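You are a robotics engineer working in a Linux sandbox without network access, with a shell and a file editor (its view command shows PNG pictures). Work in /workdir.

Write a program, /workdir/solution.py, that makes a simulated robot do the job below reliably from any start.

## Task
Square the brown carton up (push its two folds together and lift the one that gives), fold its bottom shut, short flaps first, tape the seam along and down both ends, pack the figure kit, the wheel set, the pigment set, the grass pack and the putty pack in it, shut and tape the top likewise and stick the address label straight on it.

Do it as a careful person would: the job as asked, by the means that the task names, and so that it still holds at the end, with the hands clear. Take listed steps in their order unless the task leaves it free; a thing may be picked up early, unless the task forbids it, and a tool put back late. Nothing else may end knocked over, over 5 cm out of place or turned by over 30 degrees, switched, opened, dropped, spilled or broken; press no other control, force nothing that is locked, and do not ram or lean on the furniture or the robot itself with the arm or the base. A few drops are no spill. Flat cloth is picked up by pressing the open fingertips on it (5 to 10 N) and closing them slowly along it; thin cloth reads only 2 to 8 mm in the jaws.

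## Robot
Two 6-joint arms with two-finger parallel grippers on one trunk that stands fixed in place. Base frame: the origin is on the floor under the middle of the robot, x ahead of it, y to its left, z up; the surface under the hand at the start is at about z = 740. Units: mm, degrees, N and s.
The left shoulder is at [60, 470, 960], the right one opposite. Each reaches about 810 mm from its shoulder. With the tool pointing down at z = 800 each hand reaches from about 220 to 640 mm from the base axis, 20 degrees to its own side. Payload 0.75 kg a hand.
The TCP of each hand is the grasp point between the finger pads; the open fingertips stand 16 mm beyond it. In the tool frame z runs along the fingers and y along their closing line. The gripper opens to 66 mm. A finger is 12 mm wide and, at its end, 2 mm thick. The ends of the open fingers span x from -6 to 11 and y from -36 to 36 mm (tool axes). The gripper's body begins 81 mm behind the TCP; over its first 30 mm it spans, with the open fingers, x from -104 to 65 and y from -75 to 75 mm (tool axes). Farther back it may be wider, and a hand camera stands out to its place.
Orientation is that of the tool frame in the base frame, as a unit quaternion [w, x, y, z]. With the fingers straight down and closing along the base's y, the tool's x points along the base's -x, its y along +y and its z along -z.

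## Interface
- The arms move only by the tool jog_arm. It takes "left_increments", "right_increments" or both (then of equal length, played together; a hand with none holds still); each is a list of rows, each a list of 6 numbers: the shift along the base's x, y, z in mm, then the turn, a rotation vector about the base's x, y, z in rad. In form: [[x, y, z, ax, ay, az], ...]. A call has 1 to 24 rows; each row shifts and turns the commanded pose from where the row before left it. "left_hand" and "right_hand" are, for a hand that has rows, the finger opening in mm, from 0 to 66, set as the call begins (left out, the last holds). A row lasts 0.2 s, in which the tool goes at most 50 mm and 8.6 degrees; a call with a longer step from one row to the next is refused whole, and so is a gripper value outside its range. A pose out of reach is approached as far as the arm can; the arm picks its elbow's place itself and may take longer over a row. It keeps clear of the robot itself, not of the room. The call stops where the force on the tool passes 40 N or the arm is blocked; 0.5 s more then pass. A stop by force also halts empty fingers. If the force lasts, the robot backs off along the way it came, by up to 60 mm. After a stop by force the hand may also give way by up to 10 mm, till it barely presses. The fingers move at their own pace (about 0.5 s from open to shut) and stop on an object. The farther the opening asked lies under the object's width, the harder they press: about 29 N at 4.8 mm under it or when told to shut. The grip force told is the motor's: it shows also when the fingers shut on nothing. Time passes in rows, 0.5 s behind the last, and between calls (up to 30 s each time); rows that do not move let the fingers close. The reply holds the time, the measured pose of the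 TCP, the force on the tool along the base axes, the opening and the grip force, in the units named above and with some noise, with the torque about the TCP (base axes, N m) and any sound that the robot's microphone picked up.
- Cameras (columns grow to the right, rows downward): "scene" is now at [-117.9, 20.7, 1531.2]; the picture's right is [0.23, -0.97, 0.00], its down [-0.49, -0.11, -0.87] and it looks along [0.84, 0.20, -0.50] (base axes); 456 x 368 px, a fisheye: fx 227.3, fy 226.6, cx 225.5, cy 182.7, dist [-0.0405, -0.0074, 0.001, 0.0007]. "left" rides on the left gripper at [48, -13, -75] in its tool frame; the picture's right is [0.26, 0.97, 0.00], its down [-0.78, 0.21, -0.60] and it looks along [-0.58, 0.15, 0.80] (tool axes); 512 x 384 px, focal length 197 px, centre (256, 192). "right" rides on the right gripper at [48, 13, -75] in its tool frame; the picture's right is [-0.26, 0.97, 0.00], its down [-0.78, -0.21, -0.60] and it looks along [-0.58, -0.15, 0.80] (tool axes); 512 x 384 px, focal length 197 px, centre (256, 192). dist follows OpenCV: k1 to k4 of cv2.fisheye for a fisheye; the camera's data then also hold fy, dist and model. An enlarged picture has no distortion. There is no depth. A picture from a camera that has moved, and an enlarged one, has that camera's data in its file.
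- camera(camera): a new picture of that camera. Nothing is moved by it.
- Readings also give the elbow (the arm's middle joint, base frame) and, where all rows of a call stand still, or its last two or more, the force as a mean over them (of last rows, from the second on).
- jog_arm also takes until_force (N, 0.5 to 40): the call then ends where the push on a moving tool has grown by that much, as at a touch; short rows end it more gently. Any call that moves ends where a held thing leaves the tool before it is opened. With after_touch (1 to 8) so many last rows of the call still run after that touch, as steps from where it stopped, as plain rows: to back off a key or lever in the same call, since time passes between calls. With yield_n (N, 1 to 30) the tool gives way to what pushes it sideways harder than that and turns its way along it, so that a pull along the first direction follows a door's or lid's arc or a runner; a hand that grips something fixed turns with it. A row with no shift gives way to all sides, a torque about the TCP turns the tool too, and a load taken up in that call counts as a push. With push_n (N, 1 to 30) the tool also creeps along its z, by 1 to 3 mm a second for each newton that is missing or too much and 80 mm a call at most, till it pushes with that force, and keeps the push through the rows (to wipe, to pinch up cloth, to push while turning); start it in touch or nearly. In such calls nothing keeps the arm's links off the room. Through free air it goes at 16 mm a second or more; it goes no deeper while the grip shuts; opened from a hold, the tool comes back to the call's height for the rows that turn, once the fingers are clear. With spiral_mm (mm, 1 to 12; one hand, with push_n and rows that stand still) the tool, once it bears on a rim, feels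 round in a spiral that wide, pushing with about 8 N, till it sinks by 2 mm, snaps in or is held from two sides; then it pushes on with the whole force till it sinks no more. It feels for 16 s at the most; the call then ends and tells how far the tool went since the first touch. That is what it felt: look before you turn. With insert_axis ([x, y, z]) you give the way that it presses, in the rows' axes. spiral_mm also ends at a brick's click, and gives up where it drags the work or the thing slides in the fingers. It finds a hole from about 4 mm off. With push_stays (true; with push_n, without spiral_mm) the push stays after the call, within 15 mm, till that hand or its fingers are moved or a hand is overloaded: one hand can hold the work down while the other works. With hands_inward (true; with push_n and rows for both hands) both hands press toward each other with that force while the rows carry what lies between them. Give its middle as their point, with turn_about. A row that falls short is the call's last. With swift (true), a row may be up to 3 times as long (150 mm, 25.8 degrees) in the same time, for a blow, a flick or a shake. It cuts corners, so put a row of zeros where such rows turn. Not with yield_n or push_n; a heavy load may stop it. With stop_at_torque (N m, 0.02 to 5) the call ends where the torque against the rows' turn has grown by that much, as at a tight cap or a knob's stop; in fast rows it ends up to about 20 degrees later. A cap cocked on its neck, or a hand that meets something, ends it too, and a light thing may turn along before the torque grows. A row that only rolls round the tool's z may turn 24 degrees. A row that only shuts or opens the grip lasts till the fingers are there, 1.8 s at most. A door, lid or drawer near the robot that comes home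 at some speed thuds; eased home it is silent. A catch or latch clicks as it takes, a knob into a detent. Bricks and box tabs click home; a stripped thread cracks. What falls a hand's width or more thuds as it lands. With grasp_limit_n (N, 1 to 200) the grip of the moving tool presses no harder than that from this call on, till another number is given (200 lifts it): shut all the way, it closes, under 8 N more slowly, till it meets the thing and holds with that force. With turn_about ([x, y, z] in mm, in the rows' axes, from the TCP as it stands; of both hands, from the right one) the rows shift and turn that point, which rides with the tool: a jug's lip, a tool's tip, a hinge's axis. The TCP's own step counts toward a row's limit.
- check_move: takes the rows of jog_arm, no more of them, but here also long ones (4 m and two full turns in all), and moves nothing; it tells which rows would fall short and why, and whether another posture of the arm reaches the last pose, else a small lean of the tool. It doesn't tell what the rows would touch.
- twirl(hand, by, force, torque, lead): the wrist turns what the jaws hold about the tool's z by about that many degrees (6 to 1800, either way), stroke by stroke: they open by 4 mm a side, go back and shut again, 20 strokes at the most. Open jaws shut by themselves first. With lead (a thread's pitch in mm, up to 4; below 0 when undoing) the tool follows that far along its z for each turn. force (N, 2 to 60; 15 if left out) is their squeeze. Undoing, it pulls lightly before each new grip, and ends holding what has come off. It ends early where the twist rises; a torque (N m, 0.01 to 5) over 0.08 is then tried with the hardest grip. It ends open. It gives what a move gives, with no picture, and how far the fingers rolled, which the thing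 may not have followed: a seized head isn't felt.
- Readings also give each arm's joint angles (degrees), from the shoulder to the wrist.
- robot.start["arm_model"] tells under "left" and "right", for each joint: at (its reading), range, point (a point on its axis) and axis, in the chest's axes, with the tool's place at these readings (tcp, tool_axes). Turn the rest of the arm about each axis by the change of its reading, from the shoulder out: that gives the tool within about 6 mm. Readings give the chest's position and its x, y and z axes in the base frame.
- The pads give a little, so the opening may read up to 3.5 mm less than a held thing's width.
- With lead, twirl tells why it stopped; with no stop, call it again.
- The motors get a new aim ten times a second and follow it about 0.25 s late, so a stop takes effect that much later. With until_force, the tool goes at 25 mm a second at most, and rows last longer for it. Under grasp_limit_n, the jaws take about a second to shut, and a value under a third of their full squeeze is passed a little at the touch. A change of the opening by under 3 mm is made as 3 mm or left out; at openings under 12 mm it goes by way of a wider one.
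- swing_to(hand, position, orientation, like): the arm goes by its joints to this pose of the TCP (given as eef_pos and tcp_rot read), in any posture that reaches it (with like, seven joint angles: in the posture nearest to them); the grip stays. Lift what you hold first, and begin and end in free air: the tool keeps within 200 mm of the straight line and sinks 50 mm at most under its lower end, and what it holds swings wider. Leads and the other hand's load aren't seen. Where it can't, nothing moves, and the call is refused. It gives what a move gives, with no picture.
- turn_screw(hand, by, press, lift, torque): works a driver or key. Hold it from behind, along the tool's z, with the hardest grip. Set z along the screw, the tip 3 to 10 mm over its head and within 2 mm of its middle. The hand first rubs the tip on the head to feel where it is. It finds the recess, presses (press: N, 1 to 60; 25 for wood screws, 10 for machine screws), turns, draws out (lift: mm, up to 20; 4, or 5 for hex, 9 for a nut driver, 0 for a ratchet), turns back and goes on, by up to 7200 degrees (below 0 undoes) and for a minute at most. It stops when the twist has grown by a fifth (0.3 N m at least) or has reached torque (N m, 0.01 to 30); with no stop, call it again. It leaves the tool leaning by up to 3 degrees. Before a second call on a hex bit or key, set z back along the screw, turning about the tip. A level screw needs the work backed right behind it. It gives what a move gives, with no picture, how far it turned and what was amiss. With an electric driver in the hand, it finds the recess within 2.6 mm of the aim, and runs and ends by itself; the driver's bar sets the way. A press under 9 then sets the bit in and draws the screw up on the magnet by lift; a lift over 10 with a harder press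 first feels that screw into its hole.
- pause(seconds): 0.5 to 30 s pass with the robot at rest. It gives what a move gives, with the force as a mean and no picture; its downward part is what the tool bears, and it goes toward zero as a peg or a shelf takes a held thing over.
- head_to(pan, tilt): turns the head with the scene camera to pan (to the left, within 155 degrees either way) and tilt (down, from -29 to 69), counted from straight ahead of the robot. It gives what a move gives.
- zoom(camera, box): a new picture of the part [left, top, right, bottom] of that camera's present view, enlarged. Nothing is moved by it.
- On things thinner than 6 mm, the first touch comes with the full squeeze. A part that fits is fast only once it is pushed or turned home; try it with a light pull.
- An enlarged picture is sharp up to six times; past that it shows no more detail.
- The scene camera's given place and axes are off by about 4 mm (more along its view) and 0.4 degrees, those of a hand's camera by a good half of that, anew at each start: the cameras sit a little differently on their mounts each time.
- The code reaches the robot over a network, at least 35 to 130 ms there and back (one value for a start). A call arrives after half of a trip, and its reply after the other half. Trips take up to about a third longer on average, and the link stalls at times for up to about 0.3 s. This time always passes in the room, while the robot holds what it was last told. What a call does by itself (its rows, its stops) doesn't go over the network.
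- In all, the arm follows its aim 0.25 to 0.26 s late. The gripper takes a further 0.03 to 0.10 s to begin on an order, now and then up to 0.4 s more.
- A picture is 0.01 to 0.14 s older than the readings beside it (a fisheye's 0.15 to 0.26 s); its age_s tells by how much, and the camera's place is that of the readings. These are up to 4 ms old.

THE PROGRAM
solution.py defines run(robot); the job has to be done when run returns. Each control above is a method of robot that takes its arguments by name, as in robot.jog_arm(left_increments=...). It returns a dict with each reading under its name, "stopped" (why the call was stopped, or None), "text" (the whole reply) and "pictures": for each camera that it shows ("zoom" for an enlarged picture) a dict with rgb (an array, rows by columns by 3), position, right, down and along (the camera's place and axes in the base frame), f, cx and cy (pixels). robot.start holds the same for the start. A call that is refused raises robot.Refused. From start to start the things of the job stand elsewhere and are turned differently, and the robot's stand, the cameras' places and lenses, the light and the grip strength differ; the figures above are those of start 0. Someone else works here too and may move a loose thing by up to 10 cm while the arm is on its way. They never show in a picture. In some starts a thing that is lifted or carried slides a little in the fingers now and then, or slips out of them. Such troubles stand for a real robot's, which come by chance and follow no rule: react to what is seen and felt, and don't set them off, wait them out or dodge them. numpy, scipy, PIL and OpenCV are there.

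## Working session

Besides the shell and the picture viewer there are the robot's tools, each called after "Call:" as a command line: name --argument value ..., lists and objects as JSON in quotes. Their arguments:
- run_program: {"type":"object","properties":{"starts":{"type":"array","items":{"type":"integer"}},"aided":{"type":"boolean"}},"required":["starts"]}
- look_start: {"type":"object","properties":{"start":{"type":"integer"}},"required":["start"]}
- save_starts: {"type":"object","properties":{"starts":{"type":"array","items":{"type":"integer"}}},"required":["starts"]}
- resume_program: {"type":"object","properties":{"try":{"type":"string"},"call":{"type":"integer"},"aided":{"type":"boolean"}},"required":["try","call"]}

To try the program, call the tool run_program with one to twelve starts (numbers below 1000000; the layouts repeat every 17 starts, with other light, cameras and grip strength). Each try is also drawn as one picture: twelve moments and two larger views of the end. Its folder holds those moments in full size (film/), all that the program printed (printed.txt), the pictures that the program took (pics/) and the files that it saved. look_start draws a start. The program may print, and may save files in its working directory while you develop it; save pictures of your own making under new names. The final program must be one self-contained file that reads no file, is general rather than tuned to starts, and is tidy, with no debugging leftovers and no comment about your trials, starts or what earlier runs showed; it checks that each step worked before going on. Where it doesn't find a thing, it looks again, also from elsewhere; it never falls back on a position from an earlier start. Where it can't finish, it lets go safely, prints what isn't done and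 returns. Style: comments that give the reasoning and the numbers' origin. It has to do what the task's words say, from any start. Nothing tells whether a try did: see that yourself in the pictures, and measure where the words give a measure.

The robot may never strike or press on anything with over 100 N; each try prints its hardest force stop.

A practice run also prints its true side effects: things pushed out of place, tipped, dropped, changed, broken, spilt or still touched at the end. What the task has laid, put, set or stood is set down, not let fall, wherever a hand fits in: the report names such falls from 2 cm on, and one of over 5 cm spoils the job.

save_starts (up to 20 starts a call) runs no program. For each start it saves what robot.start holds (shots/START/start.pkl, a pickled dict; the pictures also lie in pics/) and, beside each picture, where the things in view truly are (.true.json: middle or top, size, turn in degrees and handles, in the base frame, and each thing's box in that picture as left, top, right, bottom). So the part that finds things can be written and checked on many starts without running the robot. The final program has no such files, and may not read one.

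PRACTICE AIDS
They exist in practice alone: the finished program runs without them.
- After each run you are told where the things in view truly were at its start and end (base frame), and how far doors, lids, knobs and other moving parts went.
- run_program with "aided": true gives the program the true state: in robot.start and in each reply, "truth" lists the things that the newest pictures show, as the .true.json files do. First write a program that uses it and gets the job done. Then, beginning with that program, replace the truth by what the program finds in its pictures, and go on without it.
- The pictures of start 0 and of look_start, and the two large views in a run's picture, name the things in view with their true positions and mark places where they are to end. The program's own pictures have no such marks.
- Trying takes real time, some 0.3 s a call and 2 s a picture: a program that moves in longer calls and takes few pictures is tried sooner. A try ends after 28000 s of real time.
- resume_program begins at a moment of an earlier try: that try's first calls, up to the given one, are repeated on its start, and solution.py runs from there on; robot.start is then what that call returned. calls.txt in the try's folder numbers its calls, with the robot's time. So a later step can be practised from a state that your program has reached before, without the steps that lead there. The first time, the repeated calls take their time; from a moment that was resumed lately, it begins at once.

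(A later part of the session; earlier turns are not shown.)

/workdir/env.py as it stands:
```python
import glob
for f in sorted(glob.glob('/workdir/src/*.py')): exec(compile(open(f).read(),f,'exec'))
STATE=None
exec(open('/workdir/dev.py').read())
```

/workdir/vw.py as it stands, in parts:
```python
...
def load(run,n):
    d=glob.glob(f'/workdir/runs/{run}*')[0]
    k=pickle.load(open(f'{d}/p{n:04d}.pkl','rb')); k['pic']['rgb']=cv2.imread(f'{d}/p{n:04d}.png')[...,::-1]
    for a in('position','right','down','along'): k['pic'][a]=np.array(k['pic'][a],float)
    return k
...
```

```bash
cd /workdir && cat src/30_eye.py dev.py mk.py lib1.py; cat S L
```

```text
# ---------------------------------------------------------------- the scene camera

HEAD = {"pan": 0, "tilt": 58}       # the fisheye then covers all the work, so the head never moves again
# Joint angles that put the open fingertips before the bare table in varied postures, 80 mm or more above it.
SHOW_FINGERS = [(43, 11, 98, 12, 70, 68), (28, 12, 114, 9, 52, 81), (-1, -30, 144, 24, 63, 57),
                (26, -29, 136, 0, 69, 85), (23, -18, 152, 14, 40, 89), (17, 30, 101, 49, 65, 72),
                (35, 6, 125, 79, 44, 54), (-12, -5, 146, 47, 53, -15)]
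# How far each arm's joint readings (degrees) and the camera's mount (mm, degrees) are commonly off.
USUAL_ERROR = vec(*[1, 0.25, 0.25, 1.5, 2, 2] * 2, 3, 3, 5, 0.4, 0.4, 0.4)


def camera_frame(picture):
    return Pose(picture["position"], np.column_stack([picture[k] for k in ("right", "down", "along")]))


class View:
    """An enlarged picture with its pinhole camera."""

    def __init__(self, picture, mount):
        self.rgb, self.f, self.centre = picture["rgb"], picture["f"], vec(picture["cx"], picture["cy"])
        self.told = camera_frame(picture)
        self.camera = self.told @ mount

    def pixels(self, points):
        d = self.camera.inv() @ points
        return self.centre + self.f * d[..., :2] / d[..., 2:]

    def at_height(self, pixels, z):
        d = (np.asarray(pixels, float) - self.centre) / self.f
        d = np.concatenate([d, np.ones_like(d[..., :1])], -1) @ self.camera.R.T
        return self.camera.p + d * (z - self.camera.p[2]) / d[..., 2:]

    def scale(self, point):
        """Pixels a millimetre at this point."""
        return self.f / (self.camera.inv() @ point)[2]


def finger(width, side, length):
    """The corners of a finger's last `length` mm in the tool's frame; the slopes are those in the pictures."""
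    return np.array([(x, side * (width / 2 + y), 15.3 - d) for d in (0, length)
                     for x in (-1.8 - 0.344 * d, 8.2 + 0.194 * d) for y in (0.087 * d, 1.5 + 0.404 * d)])


def find_fingertip(view, tool, width, side, reach):
    """Matches a dark finger's outline within `reach` mm of its expected place; gives the tip's pixel and a score."""
    corners = view.pixels(tool @ finger(width, side, 24))
    end, scale = corners[:4].mean(0), view.scale(tool.p)
    grey = np.log(cv2.GaussianBlur(view.rgb.max(2).astype(np.float32), (0, 0), 0.7) + 8)
    dark = np.percentile(grey, 3)
    grey = np.clip(grey, dark + 0.45, dark + 1.1)       # all backgrounds look alike, and all parts of the hand
    r, (u, v) = int(30 * scale), np.round(end).astype(int)
    outline = (view.pixels(tool @ finger(width, side, 40)) - (u, v) + r + 0.5) * 8 - 0.5
    shape = cv2.fillConvexPoly(np.zeros((16 * r + 8,) * 2, np.uint8),
                               cv2.convexHull(np.round(outline).astype(np.int32)), 255)
    shape = cv2.resize(shape, (2 * r + 1,) * 2, interpolation=cv2.INTER_AREA) / np.float32(255)
    near = np.hypot(*np.mgrid[-r:r + 1, -r:r + 1]) < 0.8 * np.linalg.norm(corners[4:].mean(0) - end)
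    kernel = (cv2.GaussianBlur(shape, (0, 0), 1.5 * scale) - shape) * near
    kernel /= np.where(kernel > 0, kernel[kernel > 0].sum(), -kernel[kernel < 0].sum())
    score = cv2.filter2D(grey, -1, kernel)
    rows, columns = np.indices(score.shape)
    window = np.hypot(columns - u, rows - v)[1:-1, 1:-1] < reach * scale
    j, i = np.add(np.unravel_index(np.argmax(score[1:-1, 1:-1] * window), window.shape), 1)
    return end + (i - u + peak(*score[j, i - 1:i + 2]), j - v + peak(*score[j - 1:j + 2, i])), score[j, i]


def peak(before, at, after):
    """Where between three samples their parabola has its top."""
    return np.clip(0.5 * (before - after) / (before - 2 * at + after - 1e-9), -1, 1)


class Eye:
    def __init__(self, body):
        self.body, self.mount = body, Pose()
        body.call("head_to", **HEAD)
        self.lens = dict(body.call("camera", camera="scene")["pictures"]["scene"], rgb=None)

    def picture(self, point, span):
        """An enlarged picture, about `span` mm wide at the point in its middle."""
        lens = self.lens
        d = camera_frame(lens).inv() @ point
        angle = np.arctan2(np.hypot(*d[:2]), d[2])
        angle *= 1 + sum(k * angle ** (2 * n) for n, k in enumerate(lens["dist"], 1))
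        middle = vec(lens["cx"], lens["cy"]) + vec(lens["f"], lens["fy"]) * angle * unit(d[:2])
        size = int(span * lens["f"] / np.linalg.norm(d))
        u, v = map(int, np.clip(middle - size / 2, 0, vec(456, 368) - size))
        return self.body.call("zoom", camera="scene", box=[u, v, u + size, v + size])["pictures"]["zoom"]

    def view(self, point, span):
        return View(self.picture(point, span), self.mount)

    def calibrate(self):
        """Finds what the joint readings and the camera's mount are off by, from the fingertips in the pictures.

        Both errors stay the same through a start; with them known, hands and camera agree within a millimetre.
        """
        shots = []
        for q in SHOW_FINGERS:
            self.body.swing(*[forward(hand, q) for hand in HANDS], grip=dict.fromkeys(HANDS, 66))
            shots += [(hand, arm.q, arm.width, self.picture(arm.pose.p, 200)) for hand, arm in self.body.arm.items()]

        def model(errors, hand, q, picture):
            offsets = errors[:12].reshape(2, 6)[HANDS.index(hand)]
            return View(picture, Pose().nudged(errors[12:])), forward(hand, q + offsets)

        def misses(errors):
            rest = [errors / USUAL_ERROR / 2]
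            for (hand, q, width, picture), side, pixel in tips:
                view, tool = model(errors, hand, q, picture)
                rest.append((view.pixels(tool @ finger(width, side, 0))[:4].mean(0) - pixel) / view.scale(tool.p))
            return np.concatenate(rest)

        errors = np.zeros(18)
        for reach in (28, 8, 4):
            tips = []
            for shot in shots:
                hand, q, width, picture = shot
                for side in (1, -1):
                    pixel, score = find_fingertip(*model(errors, hand, q, picture), width, side, reach)
                    if score > 0.4:     # a whole tip before the table scores 0.45 to 0.6
                        tips.append((shot, side, pixel))
            errors = least_squares(misses, errors, loss="soft_l1").x
        self.fit = len(tips), np.abs(misses(errors)[18:]).mean()
        if len(tips) < 18 or np.abs(misses(errors)[18:]).mean() > 1.0:
            raise Trouble("the fingertips can't be made out in the pictures")
        self.mount = Pose().nudged(errors[12:])
        for arm, offsets in zip(self.body.arm.values(), errors[:12].reshape(2, 6)):
            arm.recalibrate(offsets)
# ======== development harness ========
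import pickle, json
np.set_printoptions(precision=1,suppress=True,linewidth=200)
A=vec
def _project(pic,P):
    d=np.asarray(P,float)-pic['position']
    x,y,z=d@pic['right'],d@pic['down'],d@pic['along']
    if pic.get('model')=='fisheye':
        r=np.hypot(x,y); t=np.arctan2(r,z); k=pic['dist']
        td=t*(1+k[0]*t**2+k[1]*t**4+k[2]*t**6+k[3]*t**8)
        return np.stack([pic['cx']+pic['f']*td*x/r,pic['cy']+pic['fy']*td*y/r],-1)
    return np.stack([pic['cx']+pic['f']*x/z,pic['cy']+pic['f']*y/z],-1)
class DEV: n=0; T={}; scene=None; log=[]; verbose=True; last=None; robot=None
def P(*a):
    with open('log.txt','a') as f: print(DEV.n,*a,file=f)
_call=Body.call
def call(s,tool,**kw):
    r=_call(s,tool,**kw); DEV.n+=1; DEV.last=r
    for t in r.get('truth') or []: DEV.T[t['name']]=dict(t,n=DEV.n)
    if 'scene' in (r.get('pictures') or {}): DEV.scene={k:v for k,v in r['pictures']['scene'].items() if k!='rgb'}
    if tool=='jog_arm':
        with open('tr.pkl','ab') as f: pickle.dump(dict(n=DEV.n,stopped=r['stopped'],**{h:dict(sent=(a.sent.p,a.sent.R),q=a.q,pose=(a.pose.p,a.pose.R),F=a.force,T=r[h+'_ft_torque'],moved=h+'_increments' in kw) for h,a in s.arm.items()}),f)
    if tool not in('camera','zoom'):
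        extra=[l for l in r['text'].split('\n') if not l.startswith(('left_','right_','time','chest','head','stops so far')) and not (l.startswith(('left joints allow','right joints allow')))]
        if extra: P('   >>',' | '.join(extra)[:220])
    elif r.get('truth') is not None:
        pic=r['pictures'].get('zoom') or r['pictures'].get(kw['camera'])
        pickle.dump(dict(pic=dict(pic,rgb=None),truth=r['truth'],arms={h:(a.pose.p,a.pose.R,a.q,a.width) for h,a in s.arm.items()},kw=kw),open(f'p{DEV.n:04d}.pkl','wb'))
        cv2.imwrite(f'p{DEV.n:04d}.png',pic['rgb'][...,::-1])
    return r
Body.call=call
def show(s,h):
    a=s.arm[h]; e=a.held_back()
    P(h[0],a.pose.p.round().astype(int),'e',e[:3],e[3:].round().astype(int),'F',a.force.round().astype(int),'o',a.width,'q',a.q.round().astype(int))
_move=Body.move
def move(s,left=None,right=None,**kw):
    ok=_move(s,left,right,**kw)
    if DEV.verbose:
        for h,w in zip(HANDS,(left,right)):
            if w is not None: show(s,h)
    return ok
Body.move=move
_grip=Body.grip
def grip(s,hand,opening,**kw):
    w=_grip(s,hand,opening,**kw); P(hand[0],'grip',opening,'->',w); return w
Body.grip=grip
def dhead(b,pan,tilt):
    b.call('head_to',pan=pan,tilt=tilt); b.call('camera',camera='scene')
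def tell(r,tag=''):
    o=[]
    for t in r.get('truth') or []:
        n=t['name']; I=lambda v:[int(x) for x in v]
        if n=='brown carton': o.append(f"C{I(t['centre'])} yaw{t['yaw']:.0f} tilt{t['tilt']}")
        elif n=='brown carton inside': o.append(f"In{I(t['top'])}")
        elif 'now' in t: o.append(''.join(w[0] if w!='bottom' else 'B' for w in n.split()[2:] if w!='flap')+f"={t['now']:.0f}")
        elif 'gun' in n: o.append(f"gun{I(t['centre'])} {t['yaw']:.0f} {t['tilt']}")
        elif n not in('figure kit','wheel set','pigment set','grass pack','putty pack','address label','label feeder','carton leaflet'): o.append(str(t))
    P('T',tag,' '.join(sorted(o)))
def look(b,Pt,size=150,tag=''):
    u,v=_project(DEV.scene,Pt); u=int(np.clip(u-size/2,0,456-size)); v=int(np.clip(v-size/2,0,368-size))
    r=b.call('zoom',camera='scene',box=[u,v,u+size,v+size]); tell(r,tag); return r
def hlook(b,h,box=None,tag=''):
    r=b.call('camera',camera=h) if box is None else b.call('zoom',camera=h,box=box); tell(r,tag); return r
def _plain(o):
    if isinstance(o,dict): return {k:_plain(v) for k,v in o.items() if k!='robot'}
    if isinstance(o,(list,tuple)): return type(o)(_plain(v) for v in o)
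    if hasattr(o,'__dict__') and type(o).__name__ in globals(): return {'__cls':type(o).__name__,**_plain(o.__dict__)}
    return o
def _unplain(o):
    if isinstance(o,dict):
        d={k:_unplain(v) for k,v in o.items() if k!='__cls'}
        if '__cls' in o:
            x=object.__new__(globals()[o['__cls']]); x.__dict__.update(d)
            if o['__cls']=='Pose' and 'force' not in d: x.force=np.zeros(3)
            return x
        return d
    if isinstance(o,(list,tuple)): return type(o)(_unplain(v) for v in o)
    return o
def ck(b,name):
    pickle.dump(dict(b=_plain(b),n=DEV.n,T=DEV.T,scene=DEV.scene),open(f'ck_{name}.pkl','wb')); P('CK',name)
OFF0=dict(left=A(-1.3,-.05,-.02,2.23,0,-.79),right=A(1.03,.16,-.04,-1.29,-2.51,-1.61))
def begin(robot,cls=None):
    if STATE is None:
        for t in robot.start.get('truth') or []: DEV.T[t['name']]=t
        return (cls or Body)(robot)
    b=_unplain(STATE['b']); b.robot=robot; DEV.n=STATE['n']; DEV.T=STATE['T']; DEV.scene=STATE['scene']
    if cls: b.__class__=cls
    for h,a in b.arm.items():
        if not hasattr(a,'offset'): a.offset=np.zeros(6); a.recalibrate(OFF0[h])
    return b
def true_gun(b,h='right',fresh=True):
    if type(b.robot).__name__=='Fake':
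        Rg=axes(vec(-.93,0,-.37),x=vec(-.37,0,.93)); return b.arm[h].pose@Pose(vec(-90,-39,233)-Rg@vec(142,-52,0),Rg)
    if fresh: b.call('zoom',camera=h,box=[0,0,512,384])
    t=DEV.T['red tape gun']; c=A(*t['centre']); d=unit(c-A(*t['handles'][0]))
    z=unit(np.cross(d,b.arm[h].pose.R[:,1])); R=np.column_stack([d,np.cross(z,d),z])@rz(-10.6)
    G=Pose(c,R); rel=b.arm[h].pose.inv()@G
    P('gun',t['n'],'roller',G@A(142,-52,0),'x',(R[:,0]*100).round(),'in hand: roller',rel@A(142,-52,0),'handle',rel@A(-93.4,-17.5,0),'swing %.0f lean %.0f'%(np.degrees(np.arctan2(rel.R[0,0],rel.R[2,0])),np.degrees(np.arcsin(rel.R[1,0]))))
    return G
def quick(b,tag=''):
    r=b.call('zoom',camera='scene',box=[130,60,330,260]); T={t['name']:t for t in r['truth']}; c=T.get('brown carton',{})
    P('Q',tag,c.get('centre'),c.get('yaw'),c.get('tilt'),' '.join(''.join(w[0] if w!='bottom' else 'B' for w in n.split()[2:] if w!='flap')+f"={t['now']:.1f}" for n,t in sorted(T.items()) if 'now' in t))
def at(pt,R,local,F=(0,0,0)): return Pose(A(*pt)-R@A(*local),R,F)
RR=axes(-Z,y=Y)
class Fake:
    """offline robot that follows its commands exactly: tests reach only"""
    def __init__(s,b=None):
        s.start=pickle.load(open('/workdir/shots/0/start.pkl','rb')); s.start['truth']=[]; s.worst={}; s.t=0
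        s.pose={h:(b.arm[h].sent if b else Arm(h,s.start).pose) for h in HANDS}; s.q={h:(b.arm[h].q if b else Arm(h,s.start).q) for h in HANDS}
    def reply(s):
        r=dict(stopped=None,text='',truth=[],pictures={k:dict(s.start['pictures']['scene']) for k in('scene','zoom','left','right')})
        for h in HANDS:
            x,y,z,w=Rotation.from_matrix(s.pose[h].R).as_quat(); q=s.q[h]
            r.update({h+'_tcp_rot':[w,x,y,z],h+'_eef_pos':s.pose[h].p,h+'_joint angles':np.insert(q,2,0),h+'_wrist_force':[0,0,0],h+'_ft_torque':[0,0,0],h+'_opening':20})
        return r
    def jog_arm(s,**kw):
        for h in HANDS:
            for row in kw.get(h+'_increments') or []:
                s.pose[h]=s.pose[h].nudged(np.r_[row[:3],np.degrees(row[3:])]); q=inverse(h,s.pose[h],s.q[h])
                w=s.worst.setdefault(h,dict(slack=99,pitch=99,jump=0))
                w['slack']=min(w['slack'],round(slack(q))); w['pitch']=min(w['pitch'],round(abs(q[4]))); w['jump']=max(w['jump'],round(abs(q-s.q[h]).max())); s.q[h]=q
        s.t+=.5+.2*max(len(kw.get(h+'_increments') or []) for h in HANDS)
        return s.reply()
    def __getattr__(s,n): return lambda **kw: s.reply()
def allq(b,tag=''):
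    r=b.call('zoom',camera='scene',box=[100,20,340,260]); T={t['name']:t for t in r['truth']}; c=T.get('brown carton',{})
    P('Q',tag,c.get('centre'),c.get('yaw'),c.get('tilt'),' '.join(''.join(w[0] if w!='bottom' else 'B' for w in n.split()[2:] if w!='flap')+f"={t['now']:.0f}" for n,t in sorted(T.items()) if 'now' in t and(abs(t['now'])>.9) and n[13:] not in('back wall','right wall')))
def true_carton(b,fresh=True):
    """standing carton's frame (y along the seam) from the truth"""
    if fresh: b.call('zoom',camera='scene',box=[100,20,340,260])
    t=DEV.T['brown carton']; i=DEV.T['brown carton inside']
    C=Pose((i['top'][0],i['top'][1],0),rz(wrap(t['yaw']+90,180))); P('carton',C.p[:2],wrap(t['yaw']+90,180),i['n'],t['n']); return C
#!/usr/bin/env python3
"""mk.py exp.py [run ckname]: build solution.py from src + dev harness + experiment, with an embedded checkpoint"""
import sys,base64,glob,pickle,zlib
src='\n\n'.join(open(f).read() for f in sorted(glob.glob('src/*.py')))+'\n'+open('dev.py').read()
st='STATE=None\n'
if len(sys.argv)>2:
    f=glob.glob(f'runs/{sys.argv[2]}*/ck_{sys.argv[3]}.pkl')[0]
    b=open(f,'rb').read(); print(f,'call',pickle.loads(b)['n'])
    st=f'import base64,zlib\nSTATE=pickle.loads(zlib.decompress(base64.b64decode({base64.b64encode(zlib.compress(b))!r})))\n'
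open('solution.py','w').write(src+st+open(sys.argv[1]).read())
compile(open('solution.py').read(),'solution.py','exec')
import os,tempfile,traceback
if not os.environ.get('NODRY'):
    g={'__name__':'dry'}; exec(compile(open('solution.py').read(),'solution.py','exec'),g)
    os.chdir(tempfile.mkdtemp())
    try:
        f=g['Fake'](g['_unplain'](g['STATE']['b']) if g['STATE'] else None); g['run'](f); print('dry ok',f.worst,round(f.t))
    except Exception as e: print('DRY FAIL',repr(e)[:300],[f.lineno-(src+st).count('\n') for f in traceback.extract_tb(e.__traceback__) if f.name=='run'])
TP=A(2.5,0,16)
def clamp(C,gap=0,F=0,up=12,roll=0):
    o={}
    for h,m in MIRROR.items():
        Rt=ry(roll)@rx(m*(90-up*cosd(roll)))@rz(-90*m)@RR
        o[h]=(C@at((0,-m*(113.5+gap+5*abs(sind(up*cosd(roll)))),0),Rt,TP)).pushing(m*F*C.R[:,1])
    return o
def corners(C,sx,gap=0,F=0,flip=(1,1)):
    """C on the top face; left takes the corner (sx*78.5, +113.5)"""
    o={}
    for (h,m),f in zip(MIRROR.items(),flip):
        c=-m*A(sx*78.5,113.5,0); out=-m*unit(A(sx,1,0))
        T=C@tip(c+(gap-31)*out-28*Z,axes(-Z-.27*out,x=f*out)); o[h]=T.pushing(-F*C.R@unit(c))
    return o
def both(l): return dict(left=[o['left'] for o in l],right=[o['right'] for o in l])
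def tc(b,guess):
    if type(b.robot).__name__=='Fake': return guess
    C=true_carton(b); a=heading(guess.R[:,0]); return Pose((*C.p[:2],guess.p[2]),rz(a+wrap(heading(C.R[:,0])-a,180)))
def slide(b,C,D,sx,flip=(1,1)):
    b.swing(**corners(C+50*Z,sx,18,flip=flip),grip={'left':66,'right':66})
    b.move(**both([corners(C,sx,18,flip=flip),corners(C,sx,0,flip=flip),corners(C,sx,0,3,flip=flip)]),speed=8); show(b,'left'); show(b,'right')
    b.move(**both([corners(C.toward(D,t),sx,0,3,flip=flip) for t in np.linspace(0,1,19)[1:]]),speed=15,spin=5); show(b,'left'); show(b,'right')
    b.move(**both([corners(D,sx,0,flip=flip),corners(D,sx,12,flip=flip),corners(D+50*Z,sx,15,flip=flip)]),speed=15)
#!/bin/bash
# S [cols w]: log + mosaic of scene zooms only
d=$(ls -dt /workdir/runs/*/ | head -1); echo $d; cat $d/log.txt | cut -c1-${W:-240}
f=$(python3 - <<P
import pickle,glob
print(' '.join([f[:-3]+'png' for f in sorted(glob.glob('$d/p*.pkl')) if (lambda k:k.get('box') not in (None,[0,0,512,384],[130,60,330,260],[100,20,340,260]) or k['camera']!='scene' and 'box' not in k)(pickle.load(open(f,'rb'))['kw'])][-${N:-12}:]))
P
); python3 -c "import cv2,numpy;cv2.imwrite(\"/workdir/v/a.png\",numpy.zeros((8,8),numpy.uint8))"; [ -n "$f" ] && python3 /workdir/mos.py /workdir/v/a.png ${1:-4} ${2:-380} $f
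#!/bin/bash
# L [cols w]: log of newest run + mosaic of its pictures in v/a.png
d=$(ls -dt /workdir/runs/*/ | head -1); echo $d; cat $d/log.txt | cut -c1-${W:-240}
f=$(ls $d/p*.png 2>/dev/null | tail -${N:-12}); [ -n "$f" ] && python3 /workdir/mos.py /workdir/v/a.png ${1:-4} ${2:-380} $f
```

```bash
cd /workdir && for r in 033 038 044 045 047 059 064 065 066; do echo "=== $r"; awk '/^STATE=/{f=1;next} f' runs/${r}_start0/solution.py | cut -c1-260; done 2>/dev/null | head -330
```

```text
=== 033
def run(robot):
    b=begin(robot); L,R=b.arm['left'],b.arm['right']; DEV.verbose=False
    LP=A(7.5,0,16); RP=A(2.5,-33,16)
    l=lambda y,F,z=741.9,a=22: at((379,y,z),rx(-a)@rz(90)@RR,LP,F)
    def st(tag): quick(b,tag); P('   tips',L.pose@LP,R.pose@RP,L.force,R.force)
    def corner(t,by,fy,fz): return at((379,by-150*cosd(t),744+150*sind(t)),rx(18)@RR,RP,(0,fy,-fz))
    b.move(left=l(40,(0,-6,0)),right=corner(73,-184,6,4),speed=2); st('73')
    b.move(left=l(-30,(0,-6,0),743),right=corner(73,-254,6,4),speed=8); st('shift')
    b.move(left=l(-30,(0,-6,0),743,32),right=[corner(t,-254,6,6) for t in(78,84)],speed=4,spin=3); st('84')
    b.move(left=l(-30,(0,-2,0),743,32),right=corner(84,-254,4,15),speed=4,spin=3); st('press')
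    look(b,A(365,-100,820),170); ck(b,'a')
    b.move(left=[l(-10,(0,0,0),750,32),l(20,(0,0,0),800,32),l(150,(0,0,0),900,22)],speed=10); st('left')
    b.move(right=[corner(t,-254,3,15) for t in (90,)],speed=4); st('90')
    look(b,A(365,-100,820),170); ck(b,'b')
    b.move(right=[corner(t,-254,2,15) for t in (95,100)],speed=4); st('100')
    b.move(right=[corner(t,-254,0,12) for t in (105,110)],speed=4); st('110')
    b.move(right=[corner(t,-254,0,10) for t in (115,120)],speed=4); st('120')
    look(b,A(365,-100,820),170); ck(b,'c')
=== 038
def run(robot):
    b=begin(robot); L,R=b.arm['left'],b.arm['right']; DEV.verbose=False
    LP=A(7.5,0,16); RP=A(2.5,-33,16)
    def st(tag): quick(b,tag); P('   tips',R.pose@RP,R.force)
    def corner(t,fy,fz,r=150,by=-257): return at((379,by-r*cosd(t),744+r*sind(t)),rx(18)@RR,RP,(0,fy,-fz))
    b.move(right=[corner(t,0,5) for t in (125,130,132)],speed=4); st('132')
    b.call('pause',seconds=25); st('pause')
    for k in range(2):
        b.move(right=[corner(t,0,1,by=-255) for t in (130,120,110,100)],speed=10)
        b.move(right=[corner(t,0,5) for t in (100,110,120,125,130,132)],speed=10); st('132')
    b.move(right=[corner(t,0,1,by=-255) for t in (130,120,110)],speed=6); st('110')
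    b.move(right=[corner(t,0,1,by=-255) for t in (100,95,88)],speed=6); st('88')
    b.move(right=[corner(88,0,0,by=-255),corner(88,0,0,180)],speed=2); st('off')
    b.call('pause',seconds=10); st('pause'); ck(b,'b')
=== 044
def run(robot):
    b=begin(robot); L,R=b.arm['left'],b.arm['right']; DEV.verbose=False
    TP=A(2.5,0,16); C=Pose((359.5,-153.5,0),rz(-5))
    def st(tag): allq(b,tag); P('   tips',C.inv()@(L.pose@TP),C.inv()@(R.pose@TP),L.force,R.force)
    def sf(phi,r=62,off=7,tilt=45,F=0,G=0):
        return [(C@at((0,s*(110-r*sind(phi)+off*cosd(phi)),903+r*cosd(phi)+off*sind(phi)),rx(-tilt*s)@rz(90*s)@RR,TP)).pushing(C.R@A(0,-s*(F*cosd(phi)-G*sind(phi)),-F*sind(phi)-G*cosd(phi))) for s in(1,-1)]
    def go(*ws,**kw): return b.move(left=[w[0] for w in ws],right=[w[1] for w in ws],**kw)
    go(sf(0,62,25),grip={'left':66,'right':66})
    go(sf(0),sf(5,F=2),sf(15,F=3.5,G=1),speed=5); st(15)
    go(sf(30,F=4,G=1),speed=5); st(30)
    go(sf(45,F=4,G=1),sf(60,F=4),speed=5); st(60)
    go(sf(75,F=4),sf(90,F=4),speed=5); st(90); look(b,A(360,-150,900),170); ck(b,'a')
    go(*[sf(p) for p in(75,60,45,30,15,0)],sf(0,55,25),speed=8); st('rel')
    b.call('pause',seconds=10); st('pause'); ck(b,'b')
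=== 045
def run(robot):
    b=begin(robot); L,R=b.arm['left'],b.arm['right']; DEV.verbose=False
    TP=A(2.5,0,16); C=Pose((361,-150,0),rz(-5))
    def st(tag): allq(b,tag); P('   tips',C.inv()@(L.pose@TP),C.inv()@(R.pose@TP),L.force,R.force)
    def sf(phi,r=62,off=7,tilt=45,F=0,G=0):
        return [(C@at((0,s*(110-r*sind(phi)+off*cosd(phi)),903+r*cosd(phi)+off*sind(phi)),rx(-tilt*s)@rz(90*s)@RR,TP)).pushing(C.R@A(0,-s*(F*cosd(phi)-G*sind(phi)),-F*sind(phi)-G*cosd(phi))) for s in(1,-1)]
    def go(*ws,**kw): return b.move(left=[w[0] for w in ws],right=[w[1] for w in ws],**kw)
    go(sf(80,30,6,35,F=4),sf(90,30,6,30,F=8),speed=5); st(90)
    go(*[sf(p,30,5,25,F=8) for p in(100,110,120)],speed=3); st(120)
    go(*[sf(p,30,4,24,F=8) for p in(128,135)],speed=3); st(135); look(b,A(360,-150,900),170); ck(b,'a')
    up=lambda:go(*[sf(p,30,5,25) for p in(120,105,90,75,60)],speed=4)
    dn=lambda:go(*[sf(p,30,4,25,F=8) for p in(75,90,105,120,128,135)],speed=4)
    up(); st('rel'); dn(); st('dn'); up(); st('rel2'); dn(); b.call('pause',seconds=25); st('dwell'); up(); st('rel3'); ck(b,'b')
=== 047
def run(robot):
    b=begin(robot); L,R=b.arm['left'],b.arm['right']; DEV.verbose=False
    TP=A(2.5,0,16); C=Pose((359,-147,0),rz(-5))
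    def st(tag): allq(b,tag); P('   tips',C.inv()@(L.pose@TP),C.inv()@(R.pose@TP),L.force,R.force)
    def lf(phi,r=60,off=6.5,F=0,G=0):
        return [(C@at((-s*(75-r*sind(phi)+off*cosd(phi)),0,907+r*cosd(phi)+off*sind(phi)),rx(-32*s)@ry(-28*s)@rz(30 if s>0 else -90)@RR,TP)).pushing(C.R@A(s*(F*cosd(phi)-G*sind(phi)),0,-F*sind(phi)-G*cosd(phi))) for s in(1,-1)]
    def go(*ws,**kw): return b.move(left=[w[0] for w in ws],right=[w[1] for w in ws],**kw)
    b.move(left=L.goal+A(0,50,90),right=R.goal+A(0,-50,90),grip={'left':0,'right':0})
    go(lf(0,115,30),lf(0,60,25),free=True); st('by'); ck(b,'a')
    go(lf(0),lf(5,F=3),lf(15,F=5,G=1),speed=5); st(15)
    go(lf(30,F=5.5,G=1),speed=5); st(30)
    go(lf(45,F=6,G=1),lf(60,F=6),speed=5); st(60)
    go(lf(75,F=6),lf(90,F=7),speed=5); st(90); look(b,A(360,-150,900),170); ck(b,'b')
    b.call('pause',seconds=20)
    go(*[lf(p) for p in(75,60,45,30,15)],speed=8); st('rel')
    look(b,A(360,-150,900),170); ck(b,'c')
=== 059
def put_back(b,G):
    R=b.arm['right']; p=G@A(-95,-17,0); Rt=axes(-Z,y=G.R[:,1])
    b.move(right=Pose(p+A(140,0,300),Rt),speed=20,spin=4,free=True); rel=R.pose.inv()@true_gun(b)
    foot=A(150,-52,-27); f=rel@foot; r=np.hypot(f[0],f[2]); a0=np.degrees(np.arctan2(f[2],-f[0])); P('foot',f,r,a0)
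    F0=G@foot
    def way(a,dz=0): return Pose(F0+dz*Z-Rt@A(-r*cosd(a),f[1],r*sind(a)),Rt)
    b.move(right=way(a0,15),speed=15,free=True)
    b.move(right=[way(a0,2)]+[way(a,-1) for a in np.arange(a0-4,10,-8)],speed=10)
    b.move(right=[way(9,-1)],speed=5); true_gun(b)
    b.grip('right',50); b.move(right=R.goal+A(0,0,100))
def run(robot):
    b=begin(robot); L,R=b.arm['left'],b.arm['right']; DEV.verbose=False
    C=Pose((351,-43,0),rz(-4)); TP=A(2.5,0,16)
    rel=R.pose.inv()@true_gun(b)
    def gun(y,z,lean,F=(0,0,0),side=0,x=-10):
        Rg=rx(lean)@ry(side)@axes(X,x=-Z)
        return (C@Pose(A(x,y,z)-Rg@A(142,-52,0),Rg)@rel.inv()).pushing(C.R@A(*F))
    def st(size=0):
        G=true_gun(b); P('      in carton',C.inv()@(G@A(142,-52,0))); show(b,'right')
    for lean in (61,55,49,43):
        b.move(right=[gun(-129,838,lean,(0,6,0))],speed=5,spin=2); st()
    b.move(right=[gun(-160,850,43),gun(-190,900,35)],speed=10)
    b.move(left=L.goal.pushing(0*Z)+A(0,20,60),speed=10)
    put_back(b,Pose((394,-433,769),rz(-10)))
    b.swing(right=at(C@A(0,-230,880),rx(45)@rz(90)@RR,TP),grip={'right':66}); hlook(b,'right'); allq(b); look(b,A(350,-200,800),200); ck(b,'a')
=== 064
TP=A(2.5,0,16)
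def clamp(C,gap=0,F=0,up=12,roll=0):
    o={}
    for h,m in MIRROR.items():
        Rt=ry(roll)@rx(m*(90-up*cosd(roll)))@rz(-90*m)@RR
        o[h]=(C@at((0,-m*(113.5+gap+5*abs(sind(up*cosd(roll)))),0),Rt,TP)).pushing(m*F*C.R[:,1])
    return o
def corners(C,sx,gap=0,F=0,flip=(1,1)):
    """C on the top face; left takes the corner (sx*78.5, +113.5)"""
    o={}
    for (h,m),f in zip(MIRROR.items(),flip):
        c=-m*A(sx*78.5,113.5,0); out=-m*unit(A(sx,1,0))
        T=C@tip(c+(gap-31)*out-28*Z,axes(-Z-.27*out,x=f*out)); o[h]=T.pushing(-F*C.R@unit(c))
    return o
def both(l): return dict(left=[o['left'] for o in l],right=[o['right'] for o in l])
def tc(b,guess):
    if type(b.robot).__name__=='Fake': return guess
    C=true_carton(b); a=heading(guess.R[:,0]); return Pose((*C.p[:2],guess.p[2]),rz(a+wrap(heading(C.R[:,0])-a,180)))
def slide(b,C,D,sx,flip=(1,1)):
    b.swing(**corners(C+50*Z,sx,18,flip=flip),grip={'left':66,'right':66})
    b.move(**both([corners(C,sx,18,flip=flip),corners(C,sx,0,flip=flip),corners(C,sx,0,3,flip=flip)]),speed=8); show(b,'left'); show(b,'right')
    b.move(**both([corners(C.toward(D,t),sx,0,3,flip=flip) for t in np.linspace(0,1,19)[1:]]),speed=15,spin=5); show(b,'left'); show(b,'right')
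    b.move(**both([corners(D,sx,0,flip=flip),corners(D,sx,12,flip=flip),corners(D+50*Z,sx,15,flip=flip)]),speed=15)
def run(robot):
    b=begin(robot); L,R=b.arm['left'],b.arm['right']; DEV.verbose=False
    C=Pose((327,-40,908),rz(4))
    b.move(left=L.goal+A(0,30,20),right=R.goal+A(0,-30,20))
    slide(b,C,Pose((325,-60,908),rz(-30)),-1); C=tc(b,Pose((325,-60,908),rz(-30))); look(b,C.p,200)
    slide(b,C,Pose((325,-60,908),rz(0)),-1); C=tc(b,Pose((325,-60,850)))
    b.swing(**clamp(C+90*Z,35)); b.move(**clamp(C+8*Z,20,up=20),free=True)
    b.move(**both([clamp(C+8*Z,0,up=20),clamp(C+8*Z,0,7,up=20)]),speed=6); b.move(**clamp(C+28*Z,0,7,up=20),speed=4); quick(b,'20'); 
    b.move(**both([clamp(C+8*Z,0,7,up=20),clamp(C+8*Z,8,0,up=20)]),speed=5); C=tc(b,C)
    b.move(**both([clamp(C+8*Z,0),clamp(C+8*Z,0,7)]),speed=6); show(b,'left'); show(b,'right')
    D=Pose((335,-60,905))
    b.move(**clamp(D,0,7),speed=10); allq(b); show(b,'left'); show(b,'right')
    for r0,r1 in((0,-90),(-90,-180)):
        b.move(**both([clamp(D,0,7,roll=r) for r in np.linspace(r0,r1,10)[1:]]),speed=15,spin=6); show(b,'left'); show(b,'right'); look(b,D.p,200)
    E=Pose((335,-60,792))
    b.move(**clamp(E,0,7,up=15,roll=-180),speed=8); allq(b); show(b,'left'); show(b,'right')
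    b.move(**both([clamp(E,0,0,up=15,roll=-180),clamp(E+10*Z,15,0,up=20,roll=-180),clamp(E+150*Z,50,0,up=40,roll=-180)]),speed=12); allq(b); look(b,D.p,200); ck(b,'a')
=== 065
def run(robot):
    b=begin(robot); L,R=b.arm['left'],b.arm['right']; DEV.verbose=False
    TP=A(2.5,0,16); C=Pose((330,-60,0),rz(-3))
    def st(tag): allq(b,tag); P('   tips',C.inv()@(L.pose@TP),C.inv()@(R.pose@TP),L.force,R.force)
    def lf(phi,r=60,off=-3,F=0,lean=0):
        return [(C@at((-s*(76.7-r*sind(phi)+off*cosd(phi)),0,833.5+r*cosd(phi)+off*sind(phi)),rx(-35*s)@ry(-lean*s)@rz(30 if s>0 else -90)@RR,TP)).pushing(C.R@A(s*F*cosd(phi),0,-F*sind(phi))) for s in(1,-1)]
    def go(*ws,**kw): return b.move(left=[w[0] for w in ws],right=[w[1] for w in ws],**kw)
    b.move(left=L.goal+A(0,0,40),right=R.goal+A(0,0,40),grip={'left':0,'right':0})
    b.swing(*lf(0,115,-18)); go(lf(0,60,-18),free=True); st('in'); look(b,A(330,-60,850),170)
    go(lf(0,60,-10),lf(-10,off=-6,F=-2),lf(-20,F=-3),lf(-30,F=-3),speed=6); st(-30)
    go(lf(-45,F=-4),lf(-60,F=-4),speed=6); st(-60)
    go(lf(-75,F=-4),lf(-90,F=-4),speed=6); st(-90); look(b,A(330,-60,850),170); ck(b,'a')
    go(*[lf(p) for p in(-75,-60,-45,-30,-15)],lf(0,60,-18),speed=8); st('rel')
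    go(lf(0,135,-18)); b.call('pause',seconds=20); st('later'); look(b,A(330,-60,850),170); ck(b,'b')
=== 066
def lab(b,tag=''):
    t=DEV.T.get('address label'); P('label',tag,t)
def run(robot):
    b=begin(robot); L,R=b.arm['left'],b.arm['right']; DEV.verbose=True
    for h in HANDS: b.arm[h].recalibrate(OFF0[h])
    dhead(b,0,50)
    TP=A(2.5,0,16)
    def g(x,z,tilt): return at((x,-10,z),ry(tilt-90)@rz(90*SG)@RR,TP)
    b.swing(left=Pose((280,300,1040),RR),right=g(440,900,25),grip={'right':24})
    b.move(right=g(505,815+12,20),free=True); look(b,A(520,-10,815),100); hlook(b,'right')
    b.move(right=g(536,815,20),speed=6); look(b,A(520,-10,815),100); ck(b,'a')
    b.grip('right',0,rows=5); look(b,A(520,-10,815),100); hlook(b,'right'); lab(b)
    b.move(right=g(532,830,20),speed=3); look(b,A(520,-10,815),100); lab(b)
    b.move(right=g(520,850,20),speed=3); look(b,A(520,-10,815),100); lab(b)
    b.move(right=g(500,880,20),speed=4); look(b,A(520,-10,850),100); lab(b)
    b.move(right=g(460,930,20),speed=6); look(b,A(500,-10,900),120); hlook(b,'right'); lab(b); ck(b,'b')
SG=1
```

```bash
cd /workdir && cat vw.py col.py mos.py; python3 -c "
import pickle
T=pickle.load(open('runs/027_start0/T.pkl','rb'))
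for k,v in T.items(): print(k,{a:b for a,b in v.items() if a!='name'})
"
```

```text
import pickle,glob,cv2,numpy as np
exec(open('/workdir/env.py').read())
def load(run,n):
    d=glob.glob(f'/workdir/runs/{run}*')[0]
    k=pickle.load(open(f'{d}/p{n:04d}.pkl','rb')); k['pic']['rgb']=cv2.imread(f'{d}/p{n:04d}.png')[...,::-1]
    for a in('position','right','down','along'): k['pic'][a]=np.array(k['pic'][a],float)
    return k
def ray(p,u,v): return unit(p['along']+(u-p['cx'])/p['f']*p['right']+(v-p['cy'])/p['f']*p['down'])
def atz(p,u,v,z): r=ray(p,u,v); return p['position']+r*(z-p['position'][2])/r[2]
def ortho(p,c,z,half=(170,90),s=4,yaw=0):
    """top view at height z; picture right = frame x, up = frame y"""
    u,v=np.meshgrid(np.arange(-half[0],half[0],1/s),-np.arange(-half[1],half[1],1/s))
    Pw=np.stack([u,v,0*u],-1)@rz(yaw).T+A(c[0],c[1],z)
    m=_project(p,Pw).astype(np.float32)
    im=cv2.remap(np.ascontiguousarray(p['rgb']),m[...,0],m[...,1],cv2.INTER_CUBIC)
    for k in range(-400,400,20):
        x=int((k+half[0])*s); y=int((half[1]-k)*s)
        if 0<=x<im.shape[1]: cv2.line(im,(x,0),(x,8),(0,255,255),1); cv2.putText(im,str(k),(x-10,20),0,.35,(0,255,255))
        if 0<=y<im.shape[0]: cv2.line(im,(0,y),(8,y),(0,255,255),1); cv2.putText(im,str(k),(10,y+4),0,.35,(0,255,255))
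    return im
def save(im,n='a'): cv2.imwrite(f'/workdir/v/{n}.png',np.ascontiguousarray(im[...,::-1]))
"""offline collision model (point clouds); exec after env"""
from scipy.spatial import cKDTree
def _box(x,y,z,s=7):
    g=[np.linspace(a,b,max(2,int(abs(b-a)/s)+2)) for a,b in(x,y,z)]
    P_=np.stack(np.meshgrid(*g,indexing='ij'),-1); m=np.zeros(P_.shape[:3],bool)
    m[[0,-1]]=True; m[:,[0,-1]]=True; m[:,:,[0,-1]]=True
    return P_[m]
def _tube(a,b,r,s=10):
    R=axes(b-a,x=vec(.3,.5,.8)); t=np.arange(0,360,np.degrees(s/r)); L=np.linalg.norm(b-a)
    return np.array([a+R@vec(r*cosd(k),r*sind(k),h) for h in np.linspace(0,L,int(L/s)+2) for k in t])
def finger_pts(w):
    o=[]
    for z in np.arange(16,-69,-4.):
        d=16-z; x0,x1=max(-2.5-.344*d,-25),min(7.5+.194*d,28); y1=min(1.5+.404*d,25)
        for s in(1,-1): o+= [(x,s*(w/2+y),z) for x in np.linspace(x0,x1,5) for y in(0,y1)]
    return np.array(o)
_BODY={h:dict(plate=_box((-18,18),(-72,72),(-95,-68)),cube=np.vstack([_box((40,60),(m*13-10,m*13+10),(-87,-67)),_box((20,48),(m*13-4,m*13+4),(-100,-85))]),
    d405=np.vstack([_box((-105,-55),(-22,22),(-130,-85)),_box((-60,-20),(-15,15),(-150,-115))]),wrist=_box((-28,28),(-28,28),(-215,-95))) for h,m in MIRROR.items()}
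def arm_pts(h,pose,w,q=None):
    q=inverse(h,pose,q); e,wr,_,sp=links(h,q); f=unit(wr-e)
    o={k:pose@v for k,v in _BODY[h].items()}; o['finger']=pose@finger_pts(w)
    o['fore']=np.vstack([_tube(wr+20*f,wr-110*f,45),_tube(wr-110*f,e,30)])
    top=shoulder(h)+300*rz(MIRROR[h]*q[0])@vec(sind(q[1]),0,cosd(q[1])); o['upper']=np.vstack([_tube(shoulder(h),top,30,14),_tube(top,e,35,14)])
    return o
GUN=np.vstack([_box((-153,-27),(-28,-6),(-15,15)),_tube(vec(42,7,-24),vec(42,7,26),54,7),_tube(vec(142,-52,-26),vec(142,-52,26),11,5),_box((126,128),(-40,-16),(-25,25)),
    np.array([(x,y,-28) for x in np.arange(-27,150,7.) for y in np.arange(-45-(x+27)*.09,min(15,15-(x-90)*1.0),7.)])])
def dist(a,b):
    best=(1e9,'','')
    for k,u in a.items():
        t=cKDTree(u)
        for l,v in b.items():
            d=t.query(v,distance_upper_bound=best[0])[0].min()
            if d<best[0]: best=(round(d),k,l)
    return best
def room(a):
    best=(1e9,'','')
    for k,p in a.items():
        c=[(p[:,1].min()+600,'wall')]
        if k!='finger': c.append((p[:,2].min()-740,'table'))
        if k!='upper': c.append((np.hypot(np.maximum(p[:,0]-176,0),np.maximum(p[:,2]-833,0)).min(),'baseplate'))
        c.append((np.hypot(p[:,0]+130,p[:,1]).min()-30,'pole'))
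        for d,n in c:
            if d<best[0]: best=(round(d),k,n)
    return best
def carton_pts(C,top,short=90,long=90):
    """C: frame on the table, y along the seam; flaps' angles from upright, + inward"""
    o={'box':C@_box((-78.5,78.5),(-113.5,113.5),(740,top))}
    r,t=np.meshgrid(np.arange(0,76,5.),np.linspace(-1,1,30)); r,t=r.ravel(),t.ravel()
    if long!=90: o['long']=C@np.vstack([np.c_[s*(76.7-r*sind(long)),107*t,top+r*cosd(long)] for s in(1,-1)])
    if short!=90: o['short']=C@np.vstack([np.c_[72*t,s*(111.7-r*sind(short)),top-4+r*cosd(short)] for s in(1,-1)])
    return o
import sys
from PIL import Image, ImageDraw
def mos(files,out,cols=3,w=None):
    ims=[Image.open(f).convert('RGB') for f in files]
    if w: ims=[i.resize((w,int(i.height*w/i.width)),Image.LANCZOS) for i in ims]
    W=max(i.width for i in ims);H=max(i.height for i in ims)
    cols=min(cols,len(ims)); rows=(len(ims)+cols-1)//cols
    M=Image.new('RGB',(W*cols,H*rows))
    d=ImageDraw.Draw(M)
    for k,i in enumerate(ims):
        M.paste(i,((k%cols)*W,(k//cols)*H))
        d.text(((k%cols)*W+3,(k//cols)*H+3),files[k].split('/')[-1][:-4],fill=(0,255,255))
    M.save(out)
if __name__=='__main__':
    mos(sys.argv[4:],sys.argv[1],int(sys.argv[2]),int(sys.argv[3]) or None)
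brown carton {'centre': [365.0, -65.0, 742.0], 'size': [220.0, 91.0, 4.0], 'yaw': -90.0, 'tilt': 0, 'foot_top_z': [740.0, 743.0], 'n': 8}
figure kit {'centre': [318.0, 117.0, 753.0], 'size': [84.0, 52.0, 26.0], 'yaw': 177.0, 'tilt': 0, 'foot_top_z': [740.0, 766.0], 'n': 8}
brown carton inside {'top': [325.0, -65.0, 818.0], 'size': [208.0, 138.0], 'yaw': -90.0, 'n': 8}
wheel set {'centre': [320.0, 228.0, 755.0], 'size': [66.0, 44.0, 30.0], 'yaw': 90.0, 'tilt': 0, 'foot_top_z': [740.0, 770.0], 'n': 8}
pigment set {'centre': [486.0, 243.0, 757.0], 'size': [88.0, 34.0, 34.0], 'yaw': -48.0, 'tilt': 0, 'foot_top_z': [740.0, 774.0], 'n': 8}
grass pack {'centre': [476.0, 85.0, 752.0], 'size': [58.0, 42.0, 24.0], 'yaw': -24.0, 'tilt': 0, 'foot_top_z': [740.0, 764.0], 'n': 8}
putty pack {'centre': [620.0, 138.0, 754.0], 'size': [78.0, 30.0, 28.0], 'yaw': 61.0, 'tilt': 0, 'foot_top_z': [740.0, 768.0], 'n': 8}
address label {'centre': [580.0, -10.0, 815.0], 'size': [76.0, 114.0, 0.0], 'yaw': -90.0, 'tilt': 0, 'foot_top_z': [814.0, 816.0], 'n': 8}
brown carton back bottom flap {'centre': [281.0, -215.0, 751.0], 'handles': [[251.0, -251.0, 751.0]], 'moves': 'turns', 'axis': [0.0, -1.0, 0.0], 'pivot': [319.0, -215.0, 751.0], 'now': 0.0, 'shut_open': [90.0, 0.0], 'n': 8}
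brown carton back wall {'centre': [365.0, -215.0, 751.0], 'moves': 'turns', 'axis': [-1.0, 0.0, 0.0], 'pivot': [365.0, -325.0, 749.0], 'now': 178.0, 'shut_open': [90.0, 0.0], 'n': 8}
brown carton front bottom flap {'centre': [281.0, -65.0, 742.0], 'handles': [[251.0, -29.0, 742.0]], 'moves': 'turns', 'axis': [0.0, 1.0, 0.0], 'pivot': [319.0, -65.0, 742.0], 'now': 0.0, 'shut_open': [90.0, 0.0]}
brown carton left bottom flap {'centre': [285.0, -30.0, 748.0], 'handles': [[255.0, -54.0, 749.0]], 'moves': 'turns', 'axis': [0.0, -1.0, 0.03], 'pivot': [323.0, -30.0, 748.0], 'now': 0.0, 'shut_open': [90.0, 0.0]}
brown carton left wall {'centre': [365.0, -30.0, 748.0], 'moves': 'turns', 'axis': [-1.0, 0.0, 0.0], 'pivot': [365.0, -105.0, 749.0], 'now': 2.0, 'shut_open': [90.0, 0.0]}
brown carton back top flap {'centre': [449.0, -215.0, 751.0], 'handles': [[479.0, -215.0, 751.0]], 'moves': 'turns', 'axis': [0.0, 1.0, 0.0], 'pivot': [411.0, -215.0, 751.0], 'now': 0.0, 'shut_open': [90.0, 0.0], 'n': 8}
brown carton front top flap {'centre': [449.0, -65.0, 742.0], 'handles': [[479.0, -65.0, 742.0]], 'moves': 'turns', 'axis': [0.0, -1.0, 0.0], 'pivot': [411.0, -65.0, 742.0], 'now': 0.0, 'shut_open': [90.0, 0.0]}
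brown carton left top flap {'centre': [445.0, -30.0, 748.0], 'handles': [[475.0, -30.0, 748.0]], 'moves': 'turns', 'axis': [0.0, 1.0, -0.03], 'pivot': [407.0, -30.0, 748.0], 'now': 0.0, 'shut_open': [90.0, 0.0]}
red tape gun {'centre': [394.0, -433.0, 769.0], 'size': [307.0, 125.0, 58.0], 'yaw': -10.0, 'tilt': 0, 'foot_top_z': [740.0, 798.0], 'handles': [[299.0, -434.0, 769.0]], 'n': 8}
```

View /workdir/runs/027_start0/p0004.png

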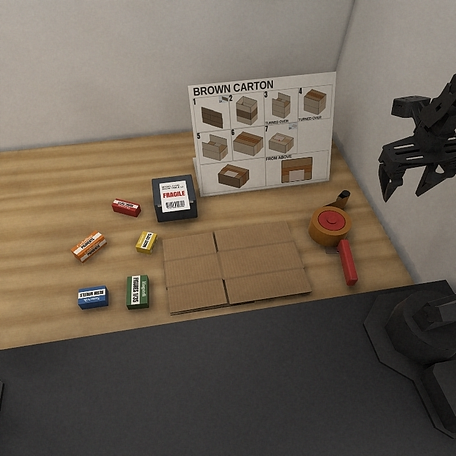

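```bash
cd /workdir && cat env.py && python3 - <<'E'
import pickle,glob
for s in range(17):
    d=glob.glob(f'runs/02[78]_start{s}')[0]
    T=pickle.load(open(d+'/T.pkl','rb'))
    f=lambda n:'%4d,%4d,%4d'%(T[n]['centre'][0],T[n]['centre'][1],T[n]['yaw']) if n in T else '---'
    print('%2d'%s,' | '.join(f(n) for n in ['brown carton','figure kit','wheel set','pigment set','grass pack','putty pack','address label','red tape gun']))
E
python3 mos.py v/a.png 6 300 $(for s in $(seq 0 16); do ls runs/02[78]_start$s/p0004.png; done)
```

```text
import glob
for f in sorted(glob.glob('/workdir/src/*.py')): exec(compile(open(f).read(),f,'exec'))
STATE=None
exec(open('/workdir/dev.py').read())
 0  365, -65, -90 |  318, 117, 177 |  320, 228,  90 |  486, 243, -48 |  476,  85, -24 |  620, 138,  61 |  580, -10, -90 |  394,-433, -10
 1  296,-192, -74 |  328, 159, 107 |  406,  25,-173 |  435, 175, 162 |  490,  75, -94 |  569,  68,  56 |  582, -83,-117 |  411,-526,   1
 2  418,-118, -89 |  249,  28, -97 |  261, 178, 179 |  478,  79, -35 |  377, 104,-131 |  573, 128, -58 |  575, -58, -94 |  417,-465,  -8
 3  318,-208, -73 |  243, -14, -87 |  332,  34, -87 |  432,  53,-138 |  325, 122, -43 |  542,  16,-139 |  568,-120,-108 |  347,-544, -10
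 4  365,-115, -90 |  270,  82, -90 |  349, 150,-156 |  540,-181,  63 |  538, 175,  -6 |  584,  51,  12 |  580, -60, -90 |  394,-483, -10
 5  423,-162, -96 |  243,  82, -88 |  349,  39,  19 |  449, 112,  -2 |  279, 173, 157 |  630, 172, 123 |  595,  38, -86 |  404,-499,   7
 6  323, -80, -66 |  265, 110, -90 |  634, 166,   7 |  586,-171,  34 |  352, 132,-102 |  541, 185,  39 |  559, -47, -91 |  429,-479,  -4
 7  379,-136, -80 |  262, 137, -68 |  359,  90, 102 |  469,  47, 175 |  362, 203, -21 |  450, 240,-107 |  578, -18, -94 |  375,-454,  -8
 8  359,-152, -78 |  263,  89,-102 |  348, 100,-104 |  450, 100, 179 |  556, 164, 123 |  514,  17, 167 |  627, -41, -91 |  412,-527, -16
 9  433, -88, -70 |  257,  59, -86 |  385, 109,  55 |  473, 222, -99 |  288, 173,  87 |  596, 138,  70 |  589, -21, -70 |  375,-471,  -4
10  351,-120, -98 |  381,  65,-100 |  497, 176, 157 |  281, 237, -33 |  616, 133, 173 |  480,  79,  -5 |  538, -34, -87 |  454,-503,  -5
11  405,-121,-102 |  330,  89, 138 |  257, 185,   4 |  410, 255, -94 |  429, 128,-166 |  634,  90,-168 |  579, -36, -99 |  380,-467, -14
12  314,-110, -93 |  271, 136, -77 |  362,  69,-110 |  367, 155,  10 |  450,  55,-116 |  640, 121, -11 |  630, -46, -81 |  425,-458,   1
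13  385,-167,-118 |  279, 139, -36 |  421, 245,-142 |  341,  44, 156 |  458,  70,-113 |  617,  85,-105 |  581, -35, -88 |  395,-468,  -3
14  359,-111, -74 |  278,  76,-161 |  403, 176,  91 |  259, 215, -80 |  504, 273, -68 |  518, 166,  85 |  537,  12, -79 |  352,-452,  -4
15  304, -99, -83 |  253, 132,-163 |  395, 213,-154 |  538,  81, -78 |  608, 181, 179 |  384,  87,  74 |  576, -65, -90 |  406,-499, -17
16  387, -84, -89 |  242, 119, -99 |  432, 258, -81 |  372, 104,  86 |  616, 116, 179 |  470, 131,-125 |  549,   0, -97 |  353,-432,  -3
```

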